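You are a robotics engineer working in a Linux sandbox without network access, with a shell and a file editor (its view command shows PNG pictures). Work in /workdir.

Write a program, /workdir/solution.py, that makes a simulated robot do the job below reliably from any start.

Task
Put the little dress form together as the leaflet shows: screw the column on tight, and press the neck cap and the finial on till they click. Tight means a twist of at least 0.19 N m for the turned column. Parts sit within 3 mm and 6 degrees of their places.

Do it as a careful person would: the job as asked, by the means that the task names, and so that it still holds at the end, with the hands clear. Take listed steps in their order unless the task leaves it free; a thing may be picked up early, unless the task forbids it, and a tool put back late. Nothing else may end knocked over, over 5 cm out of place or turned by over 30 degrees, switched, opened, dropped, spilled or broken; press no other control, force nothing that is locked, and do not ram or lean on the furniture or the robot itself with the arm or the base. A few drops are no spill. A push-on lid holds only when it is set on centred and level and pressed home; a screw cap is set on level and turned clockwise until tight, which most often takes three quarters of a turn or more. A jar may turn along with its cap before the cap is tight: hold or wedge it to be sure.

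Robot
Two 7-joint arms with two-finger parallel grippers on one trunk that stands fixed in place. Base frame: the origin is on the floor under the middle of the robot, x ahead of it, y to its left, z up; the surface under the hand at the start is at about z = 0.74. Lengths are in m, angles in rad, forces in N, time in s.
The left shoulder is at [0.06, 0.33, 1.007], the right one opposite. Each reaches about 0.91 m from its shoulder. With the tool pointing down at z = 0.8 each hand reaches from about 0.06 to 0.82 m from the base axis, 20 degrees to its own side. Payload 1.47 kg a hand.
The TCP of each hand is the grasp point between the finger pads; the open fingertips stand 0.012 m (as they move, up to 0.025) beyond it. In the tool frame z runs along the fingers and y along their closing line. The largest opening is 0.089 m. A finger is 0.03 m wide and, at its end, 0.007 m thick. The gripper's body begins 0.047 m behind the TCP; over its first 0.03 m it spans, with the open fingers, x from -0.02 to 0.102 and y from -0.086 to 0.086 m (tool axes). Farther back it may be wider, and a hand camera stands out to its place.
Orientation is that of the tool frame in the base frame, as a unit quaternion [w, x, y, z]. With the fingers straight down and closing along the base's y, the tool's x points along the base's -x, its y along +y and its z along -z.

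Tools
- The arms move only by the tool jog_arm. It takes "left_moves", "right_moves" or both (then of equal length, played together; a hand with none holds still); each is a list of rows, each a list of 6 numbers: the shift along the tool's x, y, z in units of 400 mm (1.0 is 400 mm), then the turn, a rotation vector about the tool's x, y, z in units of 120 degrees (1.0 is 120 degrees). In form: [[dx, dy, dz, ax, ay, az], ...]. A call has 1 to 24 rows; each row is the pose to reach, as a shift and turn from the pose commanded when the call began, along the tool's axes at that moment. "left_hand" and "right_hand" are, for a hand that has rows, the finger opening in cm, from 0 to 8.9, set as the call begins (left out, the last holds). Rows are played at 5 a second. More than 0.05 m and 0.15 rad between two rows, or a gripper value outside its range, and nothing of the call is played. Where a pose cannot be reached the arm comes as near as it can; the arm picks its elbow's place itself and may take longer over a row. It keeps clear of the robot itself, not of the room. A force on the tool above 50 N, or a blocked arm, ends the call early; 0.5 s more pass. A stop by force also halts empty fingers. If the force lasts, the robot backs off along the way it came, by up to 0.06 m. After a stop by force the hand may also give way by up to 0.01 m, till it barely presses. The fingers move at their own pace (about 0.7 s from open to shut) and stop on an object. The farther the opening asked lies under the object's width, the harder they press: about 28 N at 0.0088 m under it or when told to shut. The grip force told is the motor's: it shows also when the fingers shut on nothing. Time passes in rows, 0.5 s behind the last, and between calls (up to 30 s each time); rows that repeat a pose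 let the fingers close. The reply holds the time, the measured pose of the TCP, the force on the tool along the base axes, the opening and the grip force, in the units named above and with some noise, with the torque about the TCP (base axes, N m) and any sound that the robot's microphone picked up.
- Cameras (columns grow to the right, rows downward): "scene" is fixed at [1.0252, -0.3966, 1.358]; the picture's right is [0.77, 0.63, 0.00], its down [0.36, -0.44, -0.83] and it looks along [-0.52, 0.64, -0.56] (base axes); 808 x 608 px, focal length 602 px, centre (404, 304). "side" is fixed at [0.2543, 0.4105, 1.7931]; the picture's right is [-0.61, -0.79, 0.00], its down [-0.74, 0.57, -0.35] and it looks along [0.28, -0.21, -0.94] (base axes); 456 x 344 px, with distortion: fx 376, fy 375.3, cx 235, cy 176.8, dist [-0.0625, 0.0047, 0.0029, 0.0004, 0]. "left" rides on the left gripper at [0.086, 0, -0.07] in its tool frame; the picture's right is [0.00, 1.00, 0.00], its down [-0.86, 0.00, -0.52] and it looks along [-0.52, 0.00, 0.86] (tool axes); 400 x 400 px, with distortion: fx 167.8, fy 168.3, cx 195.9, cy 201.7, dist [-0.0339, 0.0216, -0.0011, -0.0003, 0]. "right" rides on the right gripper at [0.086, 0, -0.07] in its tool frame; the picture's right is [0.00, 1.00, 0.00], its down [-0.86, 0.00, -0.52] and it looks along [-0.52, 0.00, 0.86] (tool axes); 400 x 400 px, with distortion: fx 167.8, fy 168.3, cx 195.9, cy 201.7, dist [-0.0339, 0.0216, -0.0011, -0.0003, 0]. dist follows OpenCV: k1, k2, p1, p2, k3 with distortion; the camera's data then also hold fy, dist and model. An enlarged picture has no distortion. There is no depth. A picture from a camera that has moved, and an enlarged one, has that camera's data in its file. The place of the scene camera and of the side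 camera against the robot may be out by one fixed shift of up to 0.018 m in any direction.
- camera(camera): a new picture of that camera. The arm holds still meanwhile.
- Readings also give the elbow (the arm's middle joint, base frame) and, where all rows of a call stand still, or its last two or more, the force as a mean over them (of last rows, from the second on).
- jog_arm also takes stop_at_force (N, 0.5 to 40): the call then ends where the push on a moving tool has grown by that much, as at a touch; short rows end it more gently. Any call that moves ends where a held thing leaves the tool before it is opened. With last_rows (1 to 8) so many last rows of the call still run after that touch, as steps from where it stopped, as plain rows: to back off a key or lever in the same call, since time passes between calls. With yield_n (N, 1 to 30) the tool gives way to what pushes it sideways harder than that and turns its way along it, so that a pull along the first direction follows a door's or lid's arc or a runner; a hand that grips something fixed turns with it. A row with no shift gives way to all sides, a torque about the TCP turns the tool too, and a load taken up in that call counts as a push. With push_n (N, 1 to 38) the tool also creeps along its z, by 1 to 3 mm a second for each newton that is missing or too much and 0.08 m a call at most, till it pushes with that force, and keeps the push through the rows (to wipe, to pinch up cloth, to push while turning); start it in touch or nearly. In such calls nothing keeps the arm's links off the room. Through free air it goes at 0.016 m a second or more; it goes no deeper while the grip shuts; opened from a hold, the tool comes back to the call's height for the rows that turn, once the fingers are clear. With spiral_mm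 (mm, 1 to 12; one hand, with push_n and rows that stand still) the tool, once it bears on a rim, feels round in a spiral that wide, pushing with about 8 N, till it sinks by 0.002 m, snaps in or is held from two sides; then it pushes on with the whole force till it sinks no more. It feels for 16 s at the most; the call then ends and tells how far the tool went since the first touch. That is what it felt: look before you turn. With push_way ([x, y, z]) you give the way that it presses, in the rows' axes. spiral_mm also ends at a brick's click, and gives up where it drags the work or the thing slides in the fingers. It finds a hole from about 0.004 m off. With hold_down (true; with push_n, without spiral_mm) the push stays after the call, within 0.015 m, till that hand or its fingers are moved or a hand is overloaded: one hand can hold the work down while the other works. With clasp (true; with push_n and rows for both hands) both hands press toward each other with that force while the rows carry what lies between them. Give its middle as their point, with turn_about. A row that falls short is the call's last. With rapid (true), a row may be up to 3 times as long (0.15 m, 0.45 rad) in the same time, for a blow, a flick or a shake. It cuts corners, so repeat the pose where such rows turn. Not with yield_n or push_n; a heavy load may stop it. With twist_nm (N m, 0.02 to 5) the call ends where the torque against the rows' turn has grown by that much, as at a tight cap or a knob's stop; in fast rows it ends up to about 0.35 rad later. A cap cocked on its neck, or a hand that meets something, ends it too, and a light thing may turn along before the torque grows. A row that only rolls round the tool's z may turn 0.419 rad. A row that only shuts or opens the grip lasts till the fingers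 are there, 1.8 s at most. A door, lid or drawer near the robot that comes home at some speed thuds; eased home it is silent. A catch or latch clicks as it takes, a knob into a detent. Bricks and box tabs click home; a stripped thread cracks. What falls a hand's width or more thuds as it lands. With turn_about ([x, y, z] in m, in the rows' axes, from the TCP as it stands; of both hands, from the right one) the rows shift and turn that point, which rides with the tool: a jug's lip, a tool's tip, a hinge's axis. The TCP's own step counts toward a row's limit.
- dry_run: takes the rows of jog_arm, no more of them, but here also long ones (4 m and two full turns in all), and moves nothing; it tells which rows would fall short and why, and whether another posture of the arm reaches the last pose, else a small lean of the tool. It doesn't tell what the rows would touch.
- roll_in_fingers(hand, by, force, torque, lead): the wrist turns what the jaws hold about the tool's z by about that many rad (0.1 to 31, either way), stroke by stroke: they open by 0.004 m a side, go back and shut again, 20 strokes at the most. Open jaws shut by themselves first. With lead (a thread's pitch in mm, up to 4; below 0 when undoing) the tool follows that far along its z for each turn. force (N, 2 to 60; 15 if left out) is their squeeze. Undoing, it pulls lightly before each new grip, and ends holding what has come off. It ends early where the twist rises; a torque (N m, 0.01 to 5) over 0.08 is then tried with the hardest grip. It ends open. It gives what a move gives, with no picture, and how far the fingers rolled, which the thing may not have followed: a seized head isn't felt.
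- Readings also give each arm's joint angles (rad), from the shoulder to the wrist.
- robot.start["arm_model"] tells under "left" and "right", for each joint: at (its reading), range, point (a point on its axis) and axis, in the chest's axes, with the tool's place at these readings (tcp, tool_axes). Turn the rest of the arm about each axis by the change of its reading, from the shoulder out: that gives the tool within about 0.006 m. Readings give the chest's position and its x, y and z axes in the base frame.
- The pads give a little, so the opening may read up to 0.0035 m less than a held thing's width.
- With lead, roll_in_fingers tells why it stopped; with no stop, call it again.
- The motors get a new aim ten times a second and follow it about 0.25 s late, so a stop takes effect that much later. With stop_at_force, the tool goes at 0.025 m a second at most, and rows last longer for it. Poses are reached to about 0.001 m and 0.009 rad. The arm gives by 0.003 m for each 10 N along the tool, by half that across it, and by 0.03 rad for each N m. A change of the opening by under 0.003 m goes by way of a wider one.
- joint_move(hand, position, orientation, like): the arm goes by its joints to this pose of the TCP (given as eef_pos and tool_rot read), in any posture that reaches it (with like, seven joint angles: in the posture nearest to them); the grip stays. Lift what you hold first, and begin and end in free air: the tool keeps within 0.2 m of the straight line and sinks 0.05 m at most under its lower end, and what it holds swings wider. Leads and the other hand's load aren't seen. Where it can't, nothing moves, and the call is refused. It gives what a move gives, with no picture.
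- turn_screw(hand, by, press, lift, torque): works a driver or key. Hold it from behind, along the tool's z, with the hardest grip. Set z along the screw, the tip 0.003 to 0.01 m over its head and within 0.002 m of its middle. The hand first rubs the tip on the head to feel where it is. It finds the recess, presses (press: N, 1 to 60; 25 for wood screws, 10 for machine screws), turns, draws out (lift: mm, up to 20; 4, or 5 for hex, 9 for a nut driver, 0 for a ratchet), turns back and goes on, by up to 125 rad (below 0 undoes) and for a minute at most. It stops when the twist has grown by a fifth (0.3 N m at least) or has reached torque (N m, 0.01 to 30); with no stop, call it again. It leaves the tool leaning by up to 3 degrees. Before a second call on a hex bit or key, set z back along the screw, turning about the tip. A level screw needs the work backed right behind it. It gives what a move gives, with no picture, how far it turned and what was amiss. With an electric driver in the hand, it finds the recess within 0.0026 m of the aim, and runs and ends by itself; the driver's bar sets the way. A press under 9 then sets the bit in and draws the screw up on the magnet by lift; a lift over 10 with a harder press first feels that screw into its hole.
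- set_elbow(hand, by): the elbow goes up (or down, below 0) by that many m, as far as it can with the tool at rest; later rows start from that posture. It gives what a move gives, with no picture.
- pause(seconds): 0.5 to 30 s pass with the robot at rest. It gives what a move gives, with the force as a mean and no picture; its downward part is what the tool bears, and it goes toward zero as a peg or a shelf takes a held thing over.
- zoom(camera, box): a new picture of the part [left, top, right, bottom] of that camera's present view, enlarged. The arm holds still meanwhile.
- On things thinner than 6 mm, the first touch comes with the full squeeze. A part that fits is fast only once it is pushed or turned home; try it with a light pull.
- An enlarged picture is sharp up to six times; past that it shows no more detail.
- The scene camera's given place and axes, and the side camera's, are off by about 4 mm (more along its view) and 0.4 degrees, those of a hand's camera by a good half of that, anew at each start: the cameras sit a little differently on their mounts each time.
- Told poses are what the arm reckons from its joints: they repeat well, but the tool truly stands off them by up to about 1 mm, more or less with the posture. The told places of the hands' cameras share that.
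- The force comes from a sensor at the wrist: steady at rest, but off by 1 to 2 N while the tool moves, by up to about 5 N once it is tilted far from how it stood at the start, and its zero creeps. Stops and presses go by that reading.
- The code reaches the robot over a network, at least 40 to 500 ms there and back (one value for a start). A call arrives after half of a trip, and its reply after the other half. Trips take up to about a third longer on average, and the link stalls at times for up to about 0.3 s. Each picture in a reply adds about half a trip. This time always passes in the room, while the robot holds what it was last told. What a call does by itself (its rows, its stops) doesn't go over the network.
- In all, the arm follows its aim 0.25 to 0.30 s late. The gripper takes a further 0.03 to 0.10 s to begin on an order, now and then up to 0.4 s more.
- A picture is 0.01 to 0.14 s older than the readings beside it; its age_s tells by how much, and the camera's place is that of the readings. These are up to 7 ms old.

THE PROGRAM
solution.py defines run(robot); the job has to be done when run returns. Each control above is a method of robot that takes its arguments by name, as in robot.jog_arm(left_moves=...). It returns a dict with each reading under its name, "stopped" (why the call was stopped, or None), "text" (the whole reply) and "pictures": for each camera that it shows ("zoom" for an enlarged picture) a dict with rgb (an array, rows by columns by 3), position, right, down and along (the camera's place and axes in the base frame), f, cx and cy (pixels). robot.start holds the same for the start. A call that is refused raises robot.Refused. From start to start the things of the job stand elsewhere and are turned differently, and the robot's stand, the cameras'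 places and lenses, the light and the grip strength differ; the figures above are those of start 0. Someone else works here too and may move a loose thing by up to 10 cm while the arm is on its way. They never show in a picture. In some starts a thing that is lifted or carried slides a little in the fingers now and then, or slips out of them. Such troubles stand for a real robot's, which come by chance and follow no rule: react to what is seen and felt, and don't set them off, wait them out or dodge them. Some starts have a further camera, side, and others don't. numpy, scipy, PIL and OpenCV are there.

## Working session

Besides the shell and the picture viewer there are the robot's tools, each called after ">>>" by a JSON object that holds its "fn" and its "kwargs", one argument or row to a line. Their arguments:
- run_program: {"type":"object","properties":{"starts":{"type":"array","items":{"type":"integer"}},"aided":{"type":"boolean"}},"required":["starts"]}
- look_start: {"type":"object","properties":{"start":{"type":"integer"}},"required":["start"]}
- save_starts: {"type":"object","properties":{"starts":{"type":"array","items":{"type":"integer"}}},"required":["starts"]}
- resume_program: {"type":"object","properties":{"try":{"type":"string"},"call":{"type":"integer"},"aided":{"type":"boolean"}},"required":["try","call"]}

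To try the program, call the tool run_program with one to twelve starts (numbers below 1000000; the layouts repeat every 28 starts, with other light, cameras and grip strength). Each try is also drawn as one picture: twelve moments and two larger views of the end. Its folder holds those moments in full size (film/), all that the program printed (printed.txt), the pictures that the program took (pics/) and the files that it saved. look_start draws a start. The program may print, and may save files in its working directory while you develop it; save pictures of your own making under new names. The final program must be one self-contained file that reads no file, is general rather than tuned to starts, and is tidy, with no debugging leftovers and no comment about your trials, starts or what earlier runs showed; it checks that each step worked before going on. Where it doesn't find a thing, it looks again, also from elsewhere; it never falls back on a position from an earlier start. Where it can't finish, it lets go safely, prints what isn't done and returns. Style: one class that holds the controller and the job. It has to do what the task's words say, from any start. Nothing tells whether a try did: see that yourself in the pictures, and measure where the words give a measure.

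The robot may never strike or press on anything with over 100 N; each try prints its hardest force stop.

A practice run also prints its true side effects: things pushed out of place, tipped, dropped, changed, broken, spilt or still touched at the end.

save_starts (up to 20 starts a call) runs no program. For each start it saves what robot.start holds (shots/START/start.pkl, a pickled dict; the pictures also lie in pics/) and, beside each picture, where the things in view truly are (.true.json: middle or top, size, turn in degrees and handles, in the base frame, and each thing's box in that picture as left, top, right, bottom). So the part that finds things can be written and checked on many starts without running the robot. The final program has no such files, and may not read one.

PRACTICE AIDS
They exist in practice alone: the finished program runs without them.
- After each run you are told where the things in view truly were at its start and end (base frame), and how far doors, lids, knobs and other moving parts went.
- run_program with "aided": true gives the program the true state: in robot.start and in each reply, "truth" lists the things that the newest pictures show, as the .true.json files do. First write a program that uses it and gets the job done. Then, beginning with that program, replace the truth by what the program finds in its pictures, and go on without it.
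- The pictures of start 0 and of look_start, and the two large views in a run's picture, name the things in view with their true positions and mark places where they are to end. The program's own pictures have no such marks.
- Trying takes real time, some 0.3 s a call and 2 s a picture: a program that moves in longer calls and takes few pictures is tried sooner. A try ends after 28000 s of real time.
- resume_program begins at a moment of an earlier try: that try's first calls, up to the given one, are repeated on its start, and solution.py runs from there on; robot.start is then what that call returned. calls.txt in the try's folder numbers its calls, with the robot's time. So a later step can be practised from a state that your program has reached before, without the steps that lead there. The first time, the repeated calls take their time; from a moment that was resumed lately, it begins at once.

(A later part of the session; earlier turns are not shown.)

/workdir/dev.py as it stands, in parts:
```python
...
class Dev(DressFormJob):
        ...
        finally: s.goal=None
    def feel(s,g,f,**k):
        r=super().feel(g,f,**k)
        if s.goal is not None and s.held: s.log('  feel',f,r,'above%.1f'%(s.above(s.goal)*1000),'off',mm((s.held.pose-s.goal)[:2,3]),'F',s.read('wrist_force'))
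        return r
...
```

>>> {"fn": "run_program", "kwargs": {
  "starts": [3,34,11,0],
  "aided": true
}}

```text
start 3: the program ran to its end; ended at 95 s after 53 calls; force stops 0; side effects: none; picture: runs/018_start3/film.png
truly, at the start (base frame, m): studded foot middle [0.516, -0.068, 0.761], turned 25.0 degrees; cross foot middle [0.57, 0.042, 0.751], turned -164.0 degrees; brass rosette middle [0.684, 0.021, 0.744], turned -63.0 degrees; steel pole middle [0.691, 0.271, 0.794], turned -90.0 degrees; brass sleeve middle [0.729, 0.378, 0.751], turned -128.0 degrees; linen torso middle [0.595, -0.424, 0.815], turned -117.0 degrees; turned column middle [0.457, 0.112, 0.766], turned 57.0 degrees; neck cap middle [0.589, -0.15, 0.75], turned 119.0 degrees; brass finial middle [0.526, -0.332, 0.755], turned 99.0 degrees; torso board middle [0.62, -0.255, 0.75], turned -90.0 degrees; stand parts board middle [0.628, 0.206, 0.755], turned -90.0 degrees
truly, at the end (base frame, m): studded foot middle [0.516, -0.068, 0.761], turned 25.0 degrees; cross foot middle [0.57, 0.042, 0.751], turned -164.0 degrees; brass rosette middle [0.684, 0.021, 0.744], turned -63.0 degrees; steel pole middle [0.691, 0.271, 0.794], turned -90.0 degrees; brass sleeve middle [0.729, 0.378, 0.751], turned -128.0 degrees; linen torso middle [0.595, -0.424, 0.815], turned -117.0 degrees; turned column middle [0.457, 0.112, 0.766], turned 57.0 degrees; neck cap middle [0.589, -0.15, 0.75], turned 119.0 degrees; brass finial middle [0.526, -0.332, 0.755], turned 99.0 degrees; stand parts board middle [0.628, 0.206, 0.755], turned -90.0 degrees; torso board middle [0.62, -0.255, 0.75], turned -90.0 degrees; leaflet middle [0.889, 0.275, 0.873], turned -92.0 degrees
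CRASH TypeError('Dev.feel() takes 3 positional arguments but 4 were given')
placed 0 setbacks []

start 34: the program ran to its end; ended at 92 s after 48 calls; force stops 0; side effects: none; picture: runs/018_start34/film.png
truly, at the start (base frame, m): studded foot middle [0.645, -0.113, 0.761], turned -88.0 degrees; cross foot middle [0.543, -0.075, 0.751], turned -172.0 degrees; brass rosette middle [0.662, 0.258, 0.744], turned 165.0 degrees; steel pole middle [0.66, 0.177, 0.794], turned -91.0 degrees; brass sleeve middle [0.59, -0.135, 0.751], turned 75.0 degrees; linen torso middle [0.517, -0.187, 0.815], turned 108.0 degrees; turned column middle [0.579, 0.21, 0.774], turned -125.0 degrees; neck cap middle [0.685, -0.448, 0.75], turned 0.0 degrees; brass finial middle [0.696, -0.166, 0.755], turned 136.0 degrees; torso board middle [0.595, -0.378, 0.75], turned -86.0 degrees; stand parts board middle [0.597, 0.112, 0.755], turned -91.0 degrees
truly, at the end (base frame, m): studded foot middle [0.645, -0.113, 0.761], turned -88.0 degrees; cross foot middle [0.543, -0.075, 0.751], turned -172.0 degrees; brass rosette middle [0.662, 0.258, 0.744], turned 165.0 degrees; steel pole middle [0.66, 0.177, 0.794], turned -91.0 degrees; brass sleeve middle [0.59, -0.135, 0.751], turned 75.0 degrees; linen torso middle [0.517, -0.187, 0.815], turned 108.0 degrees; turned column middle [0.579, 0.21, 0.774], turned -125.0 degrees; neck cap middle [0.685, -0.448, 0.75], turned 0.0 degrees; brass finial middle [0.696, -0.166, 0.755], turned 136.0 degrees; stand parts board middle [0.597, 0.112, 0.755], turned -91.0 degrees; torso board middle [0.595, -0.378, 0.75], turned -86.0 degrees; leaflet middle [0.876, 0.196, 0.873], turned -80.0 degrees
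CRASH TypeError('Dev.feel() takes 3 positional arguments but 4 were given')
placed 0 setbacks []

start 11: the program ran to its end; ended at 114 s after 55 calls; force stops 0; side effects: none; picture: runs/018_start11/film.png
truly, at the start (base frame, m): studded foot middle [0.465, -0.085, 0.761], turned 100.0 degrees; cross foot middle [0.595, 0.044, 0.751], turned 25.0 degrees; brass rosette middle [0.432, 0.303, 0.744], turned 43.0 degrees; steel pole middle [0.658, 0.29, 0.794], turned -97.0 degrees; brass sleeve middle [0.685, 0.217, 0.759], turned -136.0 degrees; linen torso middle [0.681, -0.378, 0.815], turned -54.0 degrees; turned column middle [0.591, 0.251, 0.774], turned -42.0 degrees; neck cap middle [0.646, -0.049, 0.75], turned 51.0 degrees; brass finial middle [0.472, -0.366, 0.755], turned -134.0 degrees; torso board middle [0.57, -0.255, 0.75], turned -90.0 degrees; stand parts board middle [0.589, 0.231, 0.755], turned -97.0 degrees
truly, at the end (base frame, m): studded foot middle [0.465, -0.085, 0.761], turned 100.0 degrees; cross foot middle [0.595, 0.044, 0.751], turned 25.0 degrees; brass rosette middle [0.432, 0.303, 0.744], turned 43.0 degrees; steel pole middle [0.658, 0.29, 0.794], turned -97.0 degrees; brass sleeve middle [0.685, 0.217, 0.759], turned -136.0 degrees; linen torso middle [0.681, -0.378, 0.815], turned -54.0 degrees; turned column middle [0.591, 0.251, 0.774], turned -42.0 degrees; neck cap middle [0.646, -0.049, 0.75], turned 51.0 degrees; brass finial middle [0.472, -0.366, 0.755], turned -134.0 degrees; torso board middle [0.57, -0.255, 0.75], turned -90.0 degrees; stand parts board middle [0.589, 0.231, 0.755], turned -97.0 degrees
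CRASH TypeError('Dev.feel() takes 3 positional arguments but 4 were given')
placed 0 setbacks []

start 0: the program ran to its end; ended at 100 s after 58 calls; force stops 0; side effects: none; picture: runs/018_start0/film.png
truly, at the start (base frame, m): studded foot middle [0.681, 0.013, 0.761], turned 43.0 degrees; cross foot middle [0.438, 0.033, 0.751], turned -139.0 degrees; brass rosette middle [0.65, 0.372, 0.751], turned -21.0 degrees; steel pole middle [0.609, 0.341, 0.794], turned -92.0 degrees; brass sleeve middle [0.473, 0.124, 0.751], turned 74.0 degrees; linen torso middle [0.596, -0.116, 0.823], turned 106.0 degrees; turned column middle [0.487, 0.436, 0.766], turned 79.0 degrees; neck cap middle [0.717, -0.109, 0.75], turned -139.0 degrees; brass finial middle [0.526, 0.024, 0.755], turned 125.0 degrees; torso board middle [0.538, -0.186, 0.75], turned -106.0 degrees; stand parts board middle [0.544, 0.277, 0.755], turned -92.0 degrees
truly, at the end (base frame, m): studded foot middle [0.681, 0.013, 0.761], turned 43.0 degrees; cross foot middle [0.438, 0.033, 0.751], turned -139.0 degrees; brass rosette middle [0.65, 0.372, 0.751], turned -21.0 degrees; steel pole middle [0.609, 0.341, 0.794], turned -92.0 degrees; brass sleeve middle [0.473, 0.124, 0.751], turned 74.0 degrees; linen torso middle [0.596, -0.116, 0.823], turned 106.0 degrees; turned column middle [0.487, 0.436, 0.766], turned 79.0 degrees; neck cap middle [0.717, -0.109, 0.75], turned -139.0 degrees; brass finial middle [0.526, 0.024, 0.755], turned 125.0 degrees; torso board middle [0.538, -0.186, 0.75], turned -106.0 degrees; stand parts board middle [0.544, 0.277, 0.755], turned -92.0 degrees; yellow t-shirt middle [0.983, -0.076, 0.774], its own corners (two of the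 hem, then the upper outer ends) [[0.887, -0.108, 0.743], [0.979, -0.111, 0.741], [1.052, -0.148, 0.744], [0.949, 0.019, 0.741]], the middle of its top edge [1.078, -0.035, 0.751], 23% lying open; leaflet middle [0.826, 0.338, 0.873], turned -78.0 degrees
CRASH TypeError('Dev.feel() takes 3 positional arguments but 4 were given')
placed 0 setbacks []
```

```bash
cd /workdir && sed -i 's/def feel(s,g,f,\*\*k):/def feel(s,g,f,*a,**k):/; s/r=super().feel(g,f,\*\*k)/r=super().feel(g,f,*a,**k)/' dev.py && for n in 3 34 0; do echo == $n; grep -v -E "^  |Traceback|^$" runs/018_start$n/log.txt | cut -c1-170; done
```

```text
== 3
5 t13   elbow right [ 0.02 -0.54  1.21] [-0.06 -0.41  1.27] ideal [-0.07 -0.34  1.27]
19 t34   elbow right [-0.17 -0.25  1.18] [-0.09 -0.42  1.25] ideal [-0.03 -0.46  1.26]
38 t54   elbow left [-0.17  0.27  1.19] [-0.08  0.42  1.25] ideal [-0.03  0.46  1.26]
43 t55 table [ 0.412 -0.704  1.196  0.648] cam ['[88.5 -0.9 -70.9]', '[83.1 -0.0 -65.7]']
43 t55    stufoo e[-0.4 0.4 -0.0] t0.0/0 y-0.6
43 t55    crofoo e[0.7 0.5 0.1] t0.0/0 y0.2
43 t55    braros e[0.3 -0.1 0.4] t0.0/0
43 t55    turcol e[1.3 0.2 0.1] t0.0/0
43 t55    stepol e[0.1 0.7 -1.3] t0.0/0
43 t55    brasle e[0.4 -0.3 -0.1] t0.0/0
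43 t55    lintor e[-1.9 2.1 -0.1] t0.1/0 y-0.7
43 t55    neccap e[0.6 1.1 0.4] t0.0/0
43 t55    brafin e[-1.3 2.7 0.2] t0.0/0
43 t55    stapar e[1.1 0.1 -1.3] t0.0/0 y-0.4
43 t55    torboa e[0.3 0.7 -0.5] t0.0/0 y-0.2
43 t55    leaflet ~e[3.0 1.0 -0.5] t0.0/0 y0.0
43 t55 site [ 0.512 -0.012] 45 ['cross foot']
43 t55 plan crofoo left aside c2.4 tilt0 roll48 tip [-30.0 0.0 6.0] cpu4
47 t86   recognise crofoo e[-0.0 0.2 -0.2] t0.0/0 y0.2 ['0.84/0', '0.77/0']
47 t86 plan crofoo left aside c2.4 tilt0 roll48 tip [-30.0 0.0 6.0] cpu1
50 t90   confirm True e[-0.2 0.2 -0.2] t0.1/0 y0.1 sc0.95
TypeError: Dev.feel() takes 3 positional arguments but 4 were given
53 t95 END placed 0 cpu27 pics 10 wall0.22
== 34
1 t2   elbow left [0.03 0.42 1.29] [0.01 0.39 1.29] ideal [-0.01  0.37  1.29]
3 t5   elbow left [-0.04  0.43  1.27] [-0.05  0.39  1.28] ideal [-0.06  0.36  1.28]
6 t9   elbow left [-0.06  0.39  1.27] [-0.06  0.39  1.27] ideal [-0.07  0.34  1.28]
38 t52 table [ 0.412 -0.792  1.196  0.552] cam ['[85.3 -1.1 -69.1]', '[85.0 -0.9 -72.2]']
38 t52    stufoo e[2.5 -0.2 -0.0] t0.0/0 y0.0
38 t52    crofoo e[0.7 -0.3 0.4] t0.0/0 y-0.0
38 t52    braros e[-1.0 0.5 0.2] t0.0/0
38 t52    turcol e[-0.8 0.4 0.1] t0.0/0
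38 t52    stepol e[-0.7 0.4 -1.8] t0.0/0
38 t52    brasle e[1.1 0.2 -0.1] t0.0/0
38 t52    lintor e[1.0 0.0 0.7] t0.2/0 y-0.5
38 t52    neccap e[0.2 -0.0 0.4] t0.0/0
38 t52    brafin e[0.3 -0.3 0.2] t0.0/0
38 t52    stapar e[-0.7 -0.8 -1.8] t0.0/0 y0.7
38 t52    torboa e[-0.2 -0.6 -1.3] t0.0/0 y0.2
38 t52    leaflet e[0.0 0.0 -0.5] t0.0/0 y0.0
38 t52 site [ 0.512 -0.052] 45 ['cross foot']
38 t52 plan crofoo left aside c2.8 tilt0 roll-134 tip [30.0 0.0 6.0] cpu3
42 t82   recognise crofoo e[0.2 -0.3 0.1] t0.0/0 y0.3 ['0.84/0', '0.84/0', '0.84/180']
42 t82 plan crofoo left aside c2.8 tilt0 roll-134 tip [30.0 0.0 6.0] cpu1
45 t87   confirm True e[0.3 -0.2 -0.0] t0.2/0 y0.2 sc0.95
TypeError: Dev.feel() takes 3 positional arguments but 4 were given
48 t92 END placed 0 cpu21 pics 9 wall0.12
== 0
3 t8   elbow left [0.08 0.06 1.13] [-0.07  0.27  1.27] ideal [-0.07  0.34  1.28]
19 t34   elbow right [-0.18 -0.22  1.15] [-0.04 -0.46  1.26] ideal [-0.03 -0.46  1.26]
28 t41   elbow right [-0.03 -0.49  1.24] [-0.05 -0.47  1.25] ideal [-0.09 -0.41  1.25]
30 t44   elbow right [-0.04 -0.47  1.25] [-0.07 -0.41  1.26] ideal [-0.08 -0.36  1.27]
47 t57 table [ 0.364 -0.648  1.18   0.688] cam ['[90.4 -1.7 -74.9]', '[85.5 1.4 -71.2]']
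47 t57    stufoo e[-0.4 2.7 -0.7] t0.0/0 y-0.3
47 t57    crofoo e[0.1 0.9 0.5] t0.0/0 y0.5
47 t57    braros e[-0.9 1.4 -0.5] t25.0/26
47 t57    turcol e[-0.4 1.6 -0.0] t0.0/0
47 t57    stepol e[-0.1 1.4 -1.7] t0.1/0
47 t57    brasle e[-0.1 1.4 -0.1] t0.0/0
47 t57    lintor e[-0.3 0.4 3.7] t0.9/0 y0.6
47 t57    neccap e[0.9 1.8 0.4] t0.0/0
47 t57    brafin e[-0.3 2.5 0.2] t0.0/0
47 t57    stapar e[0.3 2.2 -1.7] t0.0/0 y-0.4
47 t57    torboa e[0.9 1.3 -0.8] t0.0/0 y0.4
47 t57    leaflet ~e[-2.0 10.0 -0.5] t0.0/0 y0.0
47 t57 site [0.64  0.124] 60 []
47 t57 plan stufoo left seat c1.4 tilt0 roll72 tip [-30.0 0.0 6.0] cpu3
51 t90   recognise stufoo e[0.2 1.8 -0.5] t0.0/0 y-0.4 ['0.87/0', '0.81/0']
51 t90 plan stufoo left seat c1.4 tilt0 roll72 tip [-30.0 0.0 6.0] cpu0
55 t96   confirm True e[-0.0 1.3 -1.3] t0.1/0 y-0.5 sc0.84
TypeError: Dev.feel() takes 3 positional arguments but 4 were given
58 t100 END placed 0 cpu30 pics 10 wall0.31
```

>>> {"fn": "run_program", "kwargs": {
  "starts": [3,34,11,0],
  "aided": true
}}

```text
start 3: the program ran to its end; ended at 825 s after 504 calls; force stops 1, the hardest at 50 N; side effects: none; picture: runs/019_start3/film.png
truly, at the start (base frame, m): studded foot middle [0.516, -0.068, 0.761], turned 25.0 degrees; cross foot middle [0.57, 0.042, 0.751], turned -164.0 degrees; brass rosette middle [0.684, 0.021, 0.744], turned -63.0 degrees; steel pole middle [0.691, 0.271, 0.794], turned -90.0 degrees; brass sleeve middle [0.729, 0.378, 0.751], turned -128.0 degrees; linen torso middle [0.595, -0.424, 0.815], turned -117.0 degrees; turned column middle [0.457, 0.112, 0.766], turned 57.0 degrees; neck cap middle [0.589, -0.15, 0.75], turned 119.0 degrees; brass finial middle [0.526, -0.332, 0.755], turned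 99.0 degrees; torso board middle [0.62, -0.255, 0.75], turned -90.0 degrees; stand parts board middle [0.628, 0.206, 0.755], turned -90.0 degrees
truly, at the end (base frame, m): studded foot middle [0.65, -0.013, 0.761], turned -171.0 degrees; cross foot middle [0.65, -0.014, 0.751], turned -81.0 degrees; brass rosette middle [0.65, -0.013, 0.767], turned 54.0 degrees; steel pole middle [0.691, 0.271, 0.794], turned -90.0 degrees; brass sleeve middle [0.729, 0.378, 0.751], turned -128.0 degrees; linen torso middle [0.595, -0.424, 0.815], turned -117.0 degrees; turned column middle [0.65, -0.013, 0.802], turned -162.0 degrees; neck cap middle [0.589, -0.15, 0.75], turned 119.0 degrees; brass finial middle [0.526, -0.332, 0.755], turned 99.0 degrees; torso board middle [0.62, -0.255, 0.75], turned -90.0 degrees
placed 3 setbacks ['the right hand has no clear way', 'the fingers did not close on the cross foot as they should', 'the right hand has no clear way', 'the left hand has no clear way', 'the fingers did not close on the studded foot as they should', 'the left hand has no clear way', 'the right hand has no clear way', 'the stand is not as it was left', 'the turned column is not where it was seen', 'the turned column is not where it was seen', 'the turned column is not where it was seen', 'the turned column is not where it was seen']

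start 34: the program ran to its end; ended at 264 s after 141 calls; force stops 0; side effects: none; picture: runs/019_start34/film.png
truly, at the start (base frame, m): studded foot middle [0.645, -0.113, 0.761], turned -88.0 degrees; cross foot middle [0.543, -0.075, 0.751], turned -172.0 degrees; brass rosette middle [0.662, 0.258, 0.744], turned 165.0 degrees; steel pole middle [0.66, 0.177, 0.794], turned -91.0 degrees; brass sleeve middle [0.59, -0.135, 0.751], turned 75.0 degrees; linen torso middle [0.517, -0.187, 0.815], turned 108.0 degrees; turned column middle [0.579, 0.21, 0.774], turned -125.0 degrees; neck cap middle [0.685, -0.448, 0.75], turned 0.0 degrees; brass finial middle [0.696, -0.166, 0.755], turned 136.0 degrees; torso board middle [0.595, -0.378, 0.75], turned -86.0 degrees; stand parts board middle [0.597, 0.112, 0.755], turned -91.0 degrees
truly, at the end (base frame, m): studded foot middle [0.665, -0.107, 0.749], turned -94.0 degrees; cross foot middle [0.546, 0.1, 0.759], turned -93.0 degrees; brass rosette middle [0.662, 0.258, 0.744], turned 165.0 degrees; steel pole middle [0.66, 0.177, 0.794], turned -91.0 degrees; brass sleeve middle [0.59, -0.135, 0.751], turned 75.0 degrees; linen torso middle [0.517, -0.187, 0.815], turned 108.0 degrees; turned column middle [0.579, 0.21, 0.774], turned -125.0 degrees; neck cap middle [0.685, -0.448, 0.75], turned 0.0 degrees; brass finial middle [0.681, -0.211, 0.748], turned 166.0 degrees; torso board middle [0.595, -0.378, 0.75], turned -86.0 degrees
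placed 0 setbacks ['the cross foot slipped out of the fingers', 'the studded foot slipped out of the fingers', 'there is no way to take the studded foot', 'there is no way to take the studded foot', 'there is no way to take the studded foot', 'there is no way to take the studded foot', 'there is no way to take the studded foot', 'there is no way to take the studded foot', 'there is no way to take the studded foot', 'there is no way to take the studded foot', 'there is no way to take the studded foot']

start 11: the program ran to its end; ended at 834 s after 448 calls; force stops 0; side effects: none; picture: runs/019_start11/film.png
truly, at the start (base frame, m): studded foot middle [0.465, -0.085, 0.761], turned 100.0 degrees; cross foot middle [0.595, 0.044, 0.751], turned 25.0 degrees; brass rosette middle [0.432, 0.303, 0.744], turned 43.0 degrees; steel pole middle [0.658, 0.29, 0.794], turned -97.0 degrees; brass sleeve middle [0.685, 0.217, 0.759], turned -136.0 degrees; linen torso middle [0.681, -0.378, 0.815], turned -54.0 degrees; turned column middle [0.591, 0.251, 0.774], turned -42.0 degrees; neck cap middle [0.646, -0.049, 0.75], turned 51.0 degrees; brass finial middle [0.472, -0.366, 0.755], turned -134.0 degrees; torso board middle [0.57, -0.255, 0.75], turned -90.0 degrees; stand parts board middle [0.589, 0.231, 0.755], turned -97.0 degrees
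truly, at the end (base frame, m): studded foot middle [0.617, 0.046, 0.761], turned -43.0 degrees; cross foot middle [0.616, 0.045, 0.751], turned 47.0 degrees; brass rosette middle [0.617, 0.046, 0.767], turned 110.0 degrees; steel pole middle [0.658, 0.29, 0.794], turned -97.0 degrees; brass sleeve middle [0.685, 0.217, 0.759], turned -136.0 degrees; linen torso middle [0.681, -0.378, 0.815], turned -54.0 degrees; turned column middle [0.617, 0.046, 0.802], turned 30.0 degrees; neck cap middle [0.66, -0.05, 0.75], turned -21.0 degrees; brass finial middle [0.472, -0.366, 0.755], turned -134.0 degrees; torso board middle [0.57, -0.255, 0.75], turned -90.0 degrees; stand parts board middle [0.589, 0.231, 0.755], turned -97.0 degrees
placed 3 setbacks ['the right hand did not get there: out of reach', 'the fingers met something on their way round the cross foot', 'the stand is not as it was left', 'the turned column is not where it was seen', 'there is no way to take the turned column', 'the turned column is not where it was seen', 'the turned column is no longer where it was', 'the turned column is not where it was seen', 'the turned column is not where it was seen', 'there is no way to take the turned column', 'there is no way to take the turned column', 'there is no way to take the turned column']

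start 0: the program ran to its end; ended at 504 s after 283 calls; force stops 0; side effects: none; picture: runs/019_start0/film.png
truly, at the start (base frame, m): studded foot middle [0.681, 0.013, 0.761], turned 43.0 degrees; cross foot middle [0.438, 0.033, 0.751], turned -139.0 degrees; brass rosette middle [0.65, 0.372, 0.751], turned -21.0 degrees; steel pole middle [0.609, 0.341, 0.794], turned -92.0 degrees; brass sleeve middle [0.473, 0.124, 0.751], turned 74.0 degrees; linen torso middle [0.596, -0.116, 0.823], turned 106.0 degrees; turned column middle [0.487, 0.436, 0.766], turned 79.0 degrees; neck cap middle [0.717, -0.109, 0.75], turned -139.0 degrees; brass finial middle [0.526, 0.024, 0.755], turned 125.0 degrees; torso board middle [0.538, -0.186, 0.75], turned -106.0 degrees; stand parts board middle [0.544, 0.277, 0.755], turned -92.0 degrees
truly, at the end (base frame, m): studded foot middle [0.646, 0.121, 0.761], turned -172.0 degrees; cross foot middle [0.645, 0.121, 0.751], turned -83.0 degrees; brass rosette middle [0.645, 0.122, 0.767], turned 76.0 degrees; steel pole middle [0.583, 0.329, 0.794], turned -106.0 degrees; brass sleeve middle [0.473, 0.124, 0.751], turned 74.0 degrees; linen torso middle [0.596, -0.116, 0.823], turned 106.0 degrees; turned column middle [0.646, 0.121, 0.798], turned 156.0 degrees; neck cap middle [0.717, -0.109, 0.75], turned -139.0 degrees; brass finial middle [0.526, 0.024, 0.755], turned 125.0 degrees; stand parts board middle [0.505, 0.282, 0.755], turned -106.0 degrees; torso board middle [0.538, -0.186, 0.75], turned -106.0 degrees
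placed 3 setbacks ['the left hand did not get there: out of reach', 'the turned column is not where it was seen', 'the turned column is not where it was seen', 'there is no way to take the turned column', 'there is no way to take the turned column', 'there is no way to take the turned column', 'the turned column is not where it was seen', 'there is no way to take the turned column', 'there is no way to take the turned column', 'the turned column is not where it was seen', 'there is no way to take the turned column', 'the turned column is not where it was seen']
```

```bash
cd /workdir && sed -n '/ site /,$p' runs/019_start3/log.txt | cut -c1-210 | head -150
```

```text
43 t55 site [ 0.512 -0.012] 45 ['cross foot']
43 t55 plan crofoo left aside c2.4 tilt0 roll48 tip [-30.0 0.0 6.0] cpu4
47 t88   recognise crofoo e[0.0 0.4 0.0] t0.0/0 y0.2 ['0.85/0', '0.75/0']
47 t88 plan crofoo left aside c2.4 tilt0 roll48 tip [-30.0 0.0 6.0] cpu1
50 t92   confirm True e[0.0 0.3 0.1] t0.1/0 y0.1 sc0.95
58 t103   hold w18.0 f22 d [0.1 -0.0 -0.2] r0.3 e[-0.1 0.5 -0.6] t0.5/0 y0.2 sc0.91
61 t108   hold w18.0 f20 d [-0.0 0.1 -0.1] r0.2 e[0.4 -0.4 -0.4] t0.1/1 y-0.2 sc0.92
67 t118 site [ 0.512 -0.012] 45 []
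67 t118 plan stufoo right seat c1.2 tilt0 roll-6 tip [-30.0 0.0 6.0] cpu4
72 t132   recognise stufoo e[-0.0 0.0 -0.1] t0.0/0 y-0.8 ['0.84/0', '0.74/0']
72 t132 plan stufoo right seat c1.0 tilt0 roll-6 tip [-30.0 0.0 6.0] cpu0
75 t136   confirm True e[0.3 0.2 -0.4] t0.2/0 y-0.7 sc0.87
85 t150   hold w18.0 f21 d [0.6 -0.0 0.2] r0.4 e[1.4 -0.1 -0.7] t0.6/0 y0.1 sc0.82
88 t153   hold w18.0 f21 d [0.4 0.0 0.1] r0.5 e[1.4 0.7 -0.6] t0.7/0 y0.1 sc0.83
95 t163   seated stufoo e[0.7 0.2 -0.3] t0.3/0 y-0.2 z [0.74, 0.781]
95 t163 plan crofoo left seat c1.2 tilt0 roll-13 tip [-30.0 0.0 6.0] cpu0
100 t173   recognise crofoo e[0.1 0.6 0.1] t0.0/0 y-0.2 ['0.84/0', '0.84/0', '0.85/180']
100 t173 plan crofoo left seat c1.0 tilt0 roll-14 tip [-30.0 0.0 6.0] cpu0
103 t177   confirm True e[-0.2 0.4 0.1] t0.1/0 y-0.2 sc0.94
113 t191   hold w18.0 f21 d [0.2 0.1 -0.0] r0.3 e[-0.3 0.4 -0.5] t0.4/0 y-0.1 sc0.91
118 t199   foot True d [-0.5 -0.2 -0.0] e[0.2 -0.0 -0.3] t0.3/0 y0.1 sc0.88
121 t203   hold w18.0 f21 d [0.1 -0.1 0.1] r0.1 e[0.1 0.3 -0.0] t0.4/0 y-0.3 sc0.87
121 t203   foot True d [0.1 0.2 -0.0] e[0.3 0.1 -0.3] t0.3/0 y0.1 sc0.78
125 t211   feel 4 True above0.2 off [-0.5 -0.0] F [-0.2 -0.1  1.3]
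128 t214   guide stufoo True d [-0.0 0.3 0.0] e[0.3 0.4 -0.2] t0.3/0 y0.1 sc0.70
128 t214   seated crofoo e[0.1 0.4 0.5] t0.1/0 y-0.3 z [0.74, 0.763]
128 t214 plan braros left seat c3.2 tilt0 roll-8 tip [0.0 0.0 3.5] cpu1
132 t220   recognise braros e[0.2 0.4 0.2] t0.0/0 ['0.87/0', '0.87/0', '0.82/25']
132 t220 plan braros left seat c3.2 tilt0 roll11 tip [0.0 0.0 3.5] cpu1
134 t223   confirm True e[0.1 0.2 0.5] t0.0/0 sc0.89
144 t237   hold w32.0 f21 d [-0.0 0.1 0.0] r0.0 e[-0.3 0.4 0.7] t0.1/0 sc0.92
147 t241   foot True d [0.2 0.1 0.1] e[0.4 0.5 -0.2] t0.3/0 y-0.0 sc0.84
150 t245   hold w32.0 f21 d [-0.1 -0.1 0.2] r0.0 e[-0.1 0.4 0.2] t0.3/0 sc0.89
150 t245   foot True d [-0.0 -0.0 0.1] e[0.4 0.5 -0.1] t0.2/0 y0.1 sc0.85
154 t252   feel 4 True above-0.2 off [0.4 -0.5] F [ 0.1 -0.2  0.8]
157 t255   guide stufoo True d [-0.1 -0.2 -0.3] e[0.3 0.2 -0.4] t0.2/0 y0.1 sc0.91
157 t255   seated braros e[-0.5 0.1 0.4] t0.0/0 z [0.763, 0.772]
157 t255 plan turcol left seat c0.5 tilt0 roll-2 tip [0.0 0.0 20.0] cpu0
160 t260   recognise turcol e[0.4 -0.1 -0.0] t0.0/0 ['0.94/0', '0.94/0', '0.87/180']
160 t260 plan turcol left seat c0.5 tilt0 roll4 tip [0.0 0.0 20.0] cpu0
163 t264   confirm True e[0.4 -0.3 0.1] t0.1/0 sc0.61
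173 t278   hold w26.4 f21 d [0.4 0.0 -0.2] r0.1 e[0.7 -0.4 0.8] t0.3/0 sc0.67
176 t282   foot True d [0.5 0.1 0.1] e[0.8 0.3 -0.2] t0.2/0 y0.0 sc0.88
180 t287   hold w26.4 f21 d [0.2 -0.0 -0.1] r0.1 e[0.9 -0.3 0.1] t0.1/0 sc0.70
180 t287   foot True d [0.0 0.1 0.1] e[0.8 0.4 -0.1] t0.2/0 y0.1 sc0.87
184 t293   feel 4 True above7.5 off [0.9 -0.1] F [-0.4  0.1  0.6]
189 t300   feel 4 True above8.3 off [1.7 -0.8] F [-0.6  0.2  1. ]
194 t307   feel 4 True above7.1 off [-1.7 1.2] F [-0.4 -0.1 -0.9]
199 t315   feel 4 True above4.0 off [-0.6 -1.9] F [-0.2 -0.7  1.1]
199 t315   holder cross foot c4.2 tilt60 camz0.87 tip [-55.5 0.0 17.2] cpu1
199 t315   sector [-0.9  1.5]
200 t318   roll -0.86 {} z820.5 xy [510.3 -14.4] T 0.01 F [-0.1  0.1  0.8] w26.4
200 t318 Setback: the right hand has no clear way.
200 t318 SETBACK the right hand has no clear way ['finish', 'screw', 'travel', 'route']
207 t332 plan turcol right seat c0.6 tilt0 roll-5 tip [0.0 0.0 23.0] cpu0
210 t338   recognise turcol e[0.3 -0.1 -2.8] t0.0/0 ['1.00/0']
210 t338 plan turcol right seat c0.7 tilt0 roll-7 tip [0.0 0.0 20.0] cpu0
213 t342   confirm True e[0.2 0.2 -0.1] t0.2/0 sc0.65
221 t354   holder cross foot c4.0 tilt60 camz0.87 tip [-55.5 0.0 17.2] cpu1
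221 t354   sector [-1.3  2.3]
222 t357   roll -1.30 {} z821.3 xy [510.2 -14.5] T 0.0 F [ 0.3 -0.3  0. ] w26.8
233 t378 Setback: the fingers did not close on the cross foot as they should.
233 t378 SETBACK the fingers did not close on the cross foot as they should ['carry', 'finish', 'screw', 'close_on']
240 t393 plan turcol left seat c0.6 tilt0 roll6 tip [0.0 0.0 23.0] cpu0
241 t395   elbow left [0.32 0.4  1.14] [0.3  0.34 1.18] ideal [0.25 0.22 1.2 ]
244 t400   recognise turcol e[-0.1 0.7 -2.7] t0.0/0 ['1.00/0']
244 t400 plan turcol left seat c0.7 tilt0 roll-6 tip [0.0 0.0 20.0] cpu0
247 t404   confirm True e[0.1 0.7 -0.4] t0.3/0 sc0.67
255 t416   holder cross foot c4.2 tilt60 camz0.87 tip [-55.5 0.0 17.2] cpu1
255 t416   sector [-1.1  2.3]
256 t419   roll -1.08 {} z819.9 xy [509.9 -14.3] T -0.01 F [-0.5 -0.3  0.8] w26.8
256 t419 Setback: the right hand has no clear way.
256 t419 SETBACK the right hand has no clear way ['finish', 'screw', 'travel', 'route']
263 t434 plan turcol right seat c0.6 tilt0 roll-2 tip [0.0 0.0 23.0] cpu0
266 t439   recognise turcol e[-0.2 -0.6 -2.9] t0.0/0 ['1.00/0']
266 t439 plan turcol right seat c0.6 tilt0 roll-2 tip [0.0 0.0 20.0] cpu0
269 t443   confirm True e[-0.1 -0.4 0.2] t0.2/0 sc0.68
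277 t455   holder studded foot c4.5 tilt60 camz0.86 tip [-55.5 0.0 17.2] cpu1
277 t455   sector [-1.2  0.9]
278 t458   roll -1.20 {} z820.6 xy [510.2 -13.9] T 0.01 F [-0.4  0.4  0.3] w26.8
278 t458 Setback: the left hand has no clear way.
278 t458 SETBACK the left hand has no clear way ['finish', 'screw', 'travel', 'route']
285 t473 plan turcol left seat c0.6 tilt0 roll-3 tip [0.0 0.0 23.0] cpu0
286 t476   elbow left [0.07 0.55 1.2 ] [-0.05  0.39  1.28] ideal [-0.06  0.34  1.28]
289 t481   recognise turcol e[-0.6 -0.0 -2.8] t0.0/0 ['1.00/0']
289 t481 plan turcol left seat c0.7 tilt0 roll5 tip [0.0 0.0 20.0] cpu0
292 t485   confirm True e[-0.4 0.0 -0.6] t0.2/0 sc0.69
300 t497   holder studded foot c4.2 tilt60 camz0.86 tip [-55.5 0.0 17.2] cpu1
300 t497   sector [-2.3 -0.3]
301 t500   roll -2.34 {} z820.2 xy [509.7 -13.9] T 0.0 F [-0.4  0.   0.9] w26.8
304 t509   elbow right [ 0.28 -0.49  1.12] [ 0.26 -0.35  1.22] ideal [ 0.23 -0.25  1.24]
312 t520 Setback: the fingers did not close on the studded foot as they should.
312 t520 SETBACK the fingers did not close on the studded foot as they should ['carry', 'finish', 'screw', 'close_on']
319 t536 plan turcol right seat c0.6 tilt0 roll6 tip [0.0 0.0 23.0] cpu0
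322 t541   recognise turcol e[0.1 -0.3 -2.7] t0.0/0 ['1.00/0']
322 t541 plan turcol right seat c0.7 tilt0 roll-2 tip [0.0 0.0 20.0] cpu0
325 t545   confirm True e[0.1 -0.2 0.1] t0.2/0 sc0.65
333 t557   holder studded foot c4.4 tilt60 camz0.86 tip [-55.5 0.0 17.2] cpu1
333 t557   sector [-1.2  0.9]
334 t560   roll -1.19 {} z820.5 xy [512.0 -15.9] T -0.01 F [ 0.5  0.3 -0.1] w26.8
334 t560 Setback: the left hand has no clear way.
334 t560 SETBACK the left hand has no clear way ['finish', 'screw', 'travel', 'route']
341 t575 plan turcol left seat c0.6 tilt0 roll-2 tip [0.0 0.0 23.0] cpu0
342 t577   elbow left [-0.    0.49  1.25] [-0.04  0.41  1.27] ideal [-0.06  0.34  1.28]
346 t583   recognise turcol e[-0.1 0.3 -2.7] t0.0/0 ['1.00/0']
346 t583 plan turcol left seat c0.7 tilt0 roll3 tip [0.0 0.0 20.0] cpu0
349 t587   confirm True e[0.3 0.7 -0.2] t0.2/0 sc0.69
357 t599   holder cross foot c4.2 tilt60 camz0.87 tip [-55.5 0.0 17.2] cpu1
357 t599   sector [-0.9  1.5]
358 t602   roll -0.88 {} z820.0 xy [511.0 -15.0] T -0.02 F [ 0.4 -0.1  1. ] w26.8
358 t602 Setback: the right hand has no clear way.
358 t602 SETBACK the right hand has no clear way ['finish', 'screw', 'travel', 'route']
365 t617 plan turcol right seat c0.6 tilt0 roll-5 tip [0.0 0.0 23.0] cpu0
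368 t622   recognise turcol e[0.8 0.3 -2.8] t0.0/0 ['1.00/0']
368 t622 plan turcol right seat c0.7 tilt0 roll-3 tip [0.0 0.0 20.0] cpu0
371 t626   confirm True e[0.9 0.4 -0.1] t0.2/0 sc0.65
381 t640   hold w26.8 f22 d [0.5 0.1 -0.3] r0.2 e[0.5 0.3 0.3] t0.4/0 sc0.64
383 t643   foot False d [0.0 0.0 0.0] e[73.8 41.4 -26.1] t0.2/0 y38.1 sc0.02
389 t652   foot False d [0.0 0.0 0.0] e[84.8 -6.6 -25.1] t0.2/0 y72.1 sc0.02
395 t660   foot False d [0.0 0.0 0.0] e[36.8 76.4 -26.1] t0.2/0 y3.1 sc0.01
401 t669   foot False d [0.0 0.0 0.0] e[72.8 43.4 -26.1] t0.2/0 y37.1 sc0.03
407 t677   foot False d [0.0 0.0 0.0] e[83.8 -5.6 -25.1] t0.2/0 y72.1 sc0.03
413 t685   foot False d [0.0 0.0 0.0] e[37.8 76.4 -26.1] t0.2/1 y3.1 sc0.01
419 t694   foot False d [0.0 0.0 0.0] e[73.8 42.4 -26.1] t0.2/1 y37.1 sc0.02
425 t702   foot False d [0.0 0.0 0.0] e[83.8 -5.6 -26.1] t0.2/0 y72.1 sc0.03
431 t711   foot False d [0.0 0.0 0.0] e[37.8 76.4 -25.1] t0.2/1 y3.1 sc0.01
434 t715 Setback: the stand is not as it was left.
434 t715 SETBACK the stand is not as it was left ['carry', 'put_on', 'line_up', 'find_stand']
438 t723   ! jog_arm right {} stops so far: 1, the hardest at 50 N stopped in row 3 (right hand): the force on the tool passed its limit at 50 N (the readings are from after the stop); the commanded p F [ 0.4 -
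439 t724   ! jog_arm right {'stop_at_force': 3} stops so far: 1, the hardest at 50 N F [ 0.5 -0.3  1.1]
442 t729 plan turcol right seat c0.6 tilt1 roll2 tip [0.0 0.0 20.0] cpu0
445 t733   recognise turcol e[1.2 0.6 -22.4] t0.6/0 []
445 t733 Setback: the turned column is not where it was seen.
445 t733 SETBACK the turned column is not where it was seen ['assemble', 'advance', 'carry', 'approach']
448 t739 search turned column
451 t742   found e[-4.0 -2.3 -34.7] t174.8/0
451 t742 plan turcol right aside c4.5 tilt55 roll17 tip [3.5 0.0 33.0] cpu1
454 t748   recognise turcol e[-4.0 -2.3 -34.7] t174.8/0 []
454 t748 Setback: the turned column is not where it was seen.
454 t748 SETBACK the turned column is not where it was seen ['assemble', 'advance', 'carry', 'approach']
457 t754 search turned column
486 t782   found e[27.9 19.1 -33.5] t6.0/0
486 t782 plan turcol left seat c0.9 tilt6 roll1 tip [0.0 0.0 16.0] cpu0
490 t800   recognise turcol e[27.9 19.1 -33.5] t6.0/0 []
490 t800 Setback: the turned column is not where it was seen.
490 t800 SETBACK the turned column is not where it was seen ['assemble', 'advance', 'carry', 'approach']
493 t806 search turned column
496 t810   found e[-6.0 -5.6 -35.9] t0.0/0
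496 t810 plan turcol left seat c0.6 tilt0 roll-2 tip [0.0 0.0 16.0] cpu0
499 t813   recognise turcol e[-6.0 -5.6 -35.9] t0.0/0 []
```

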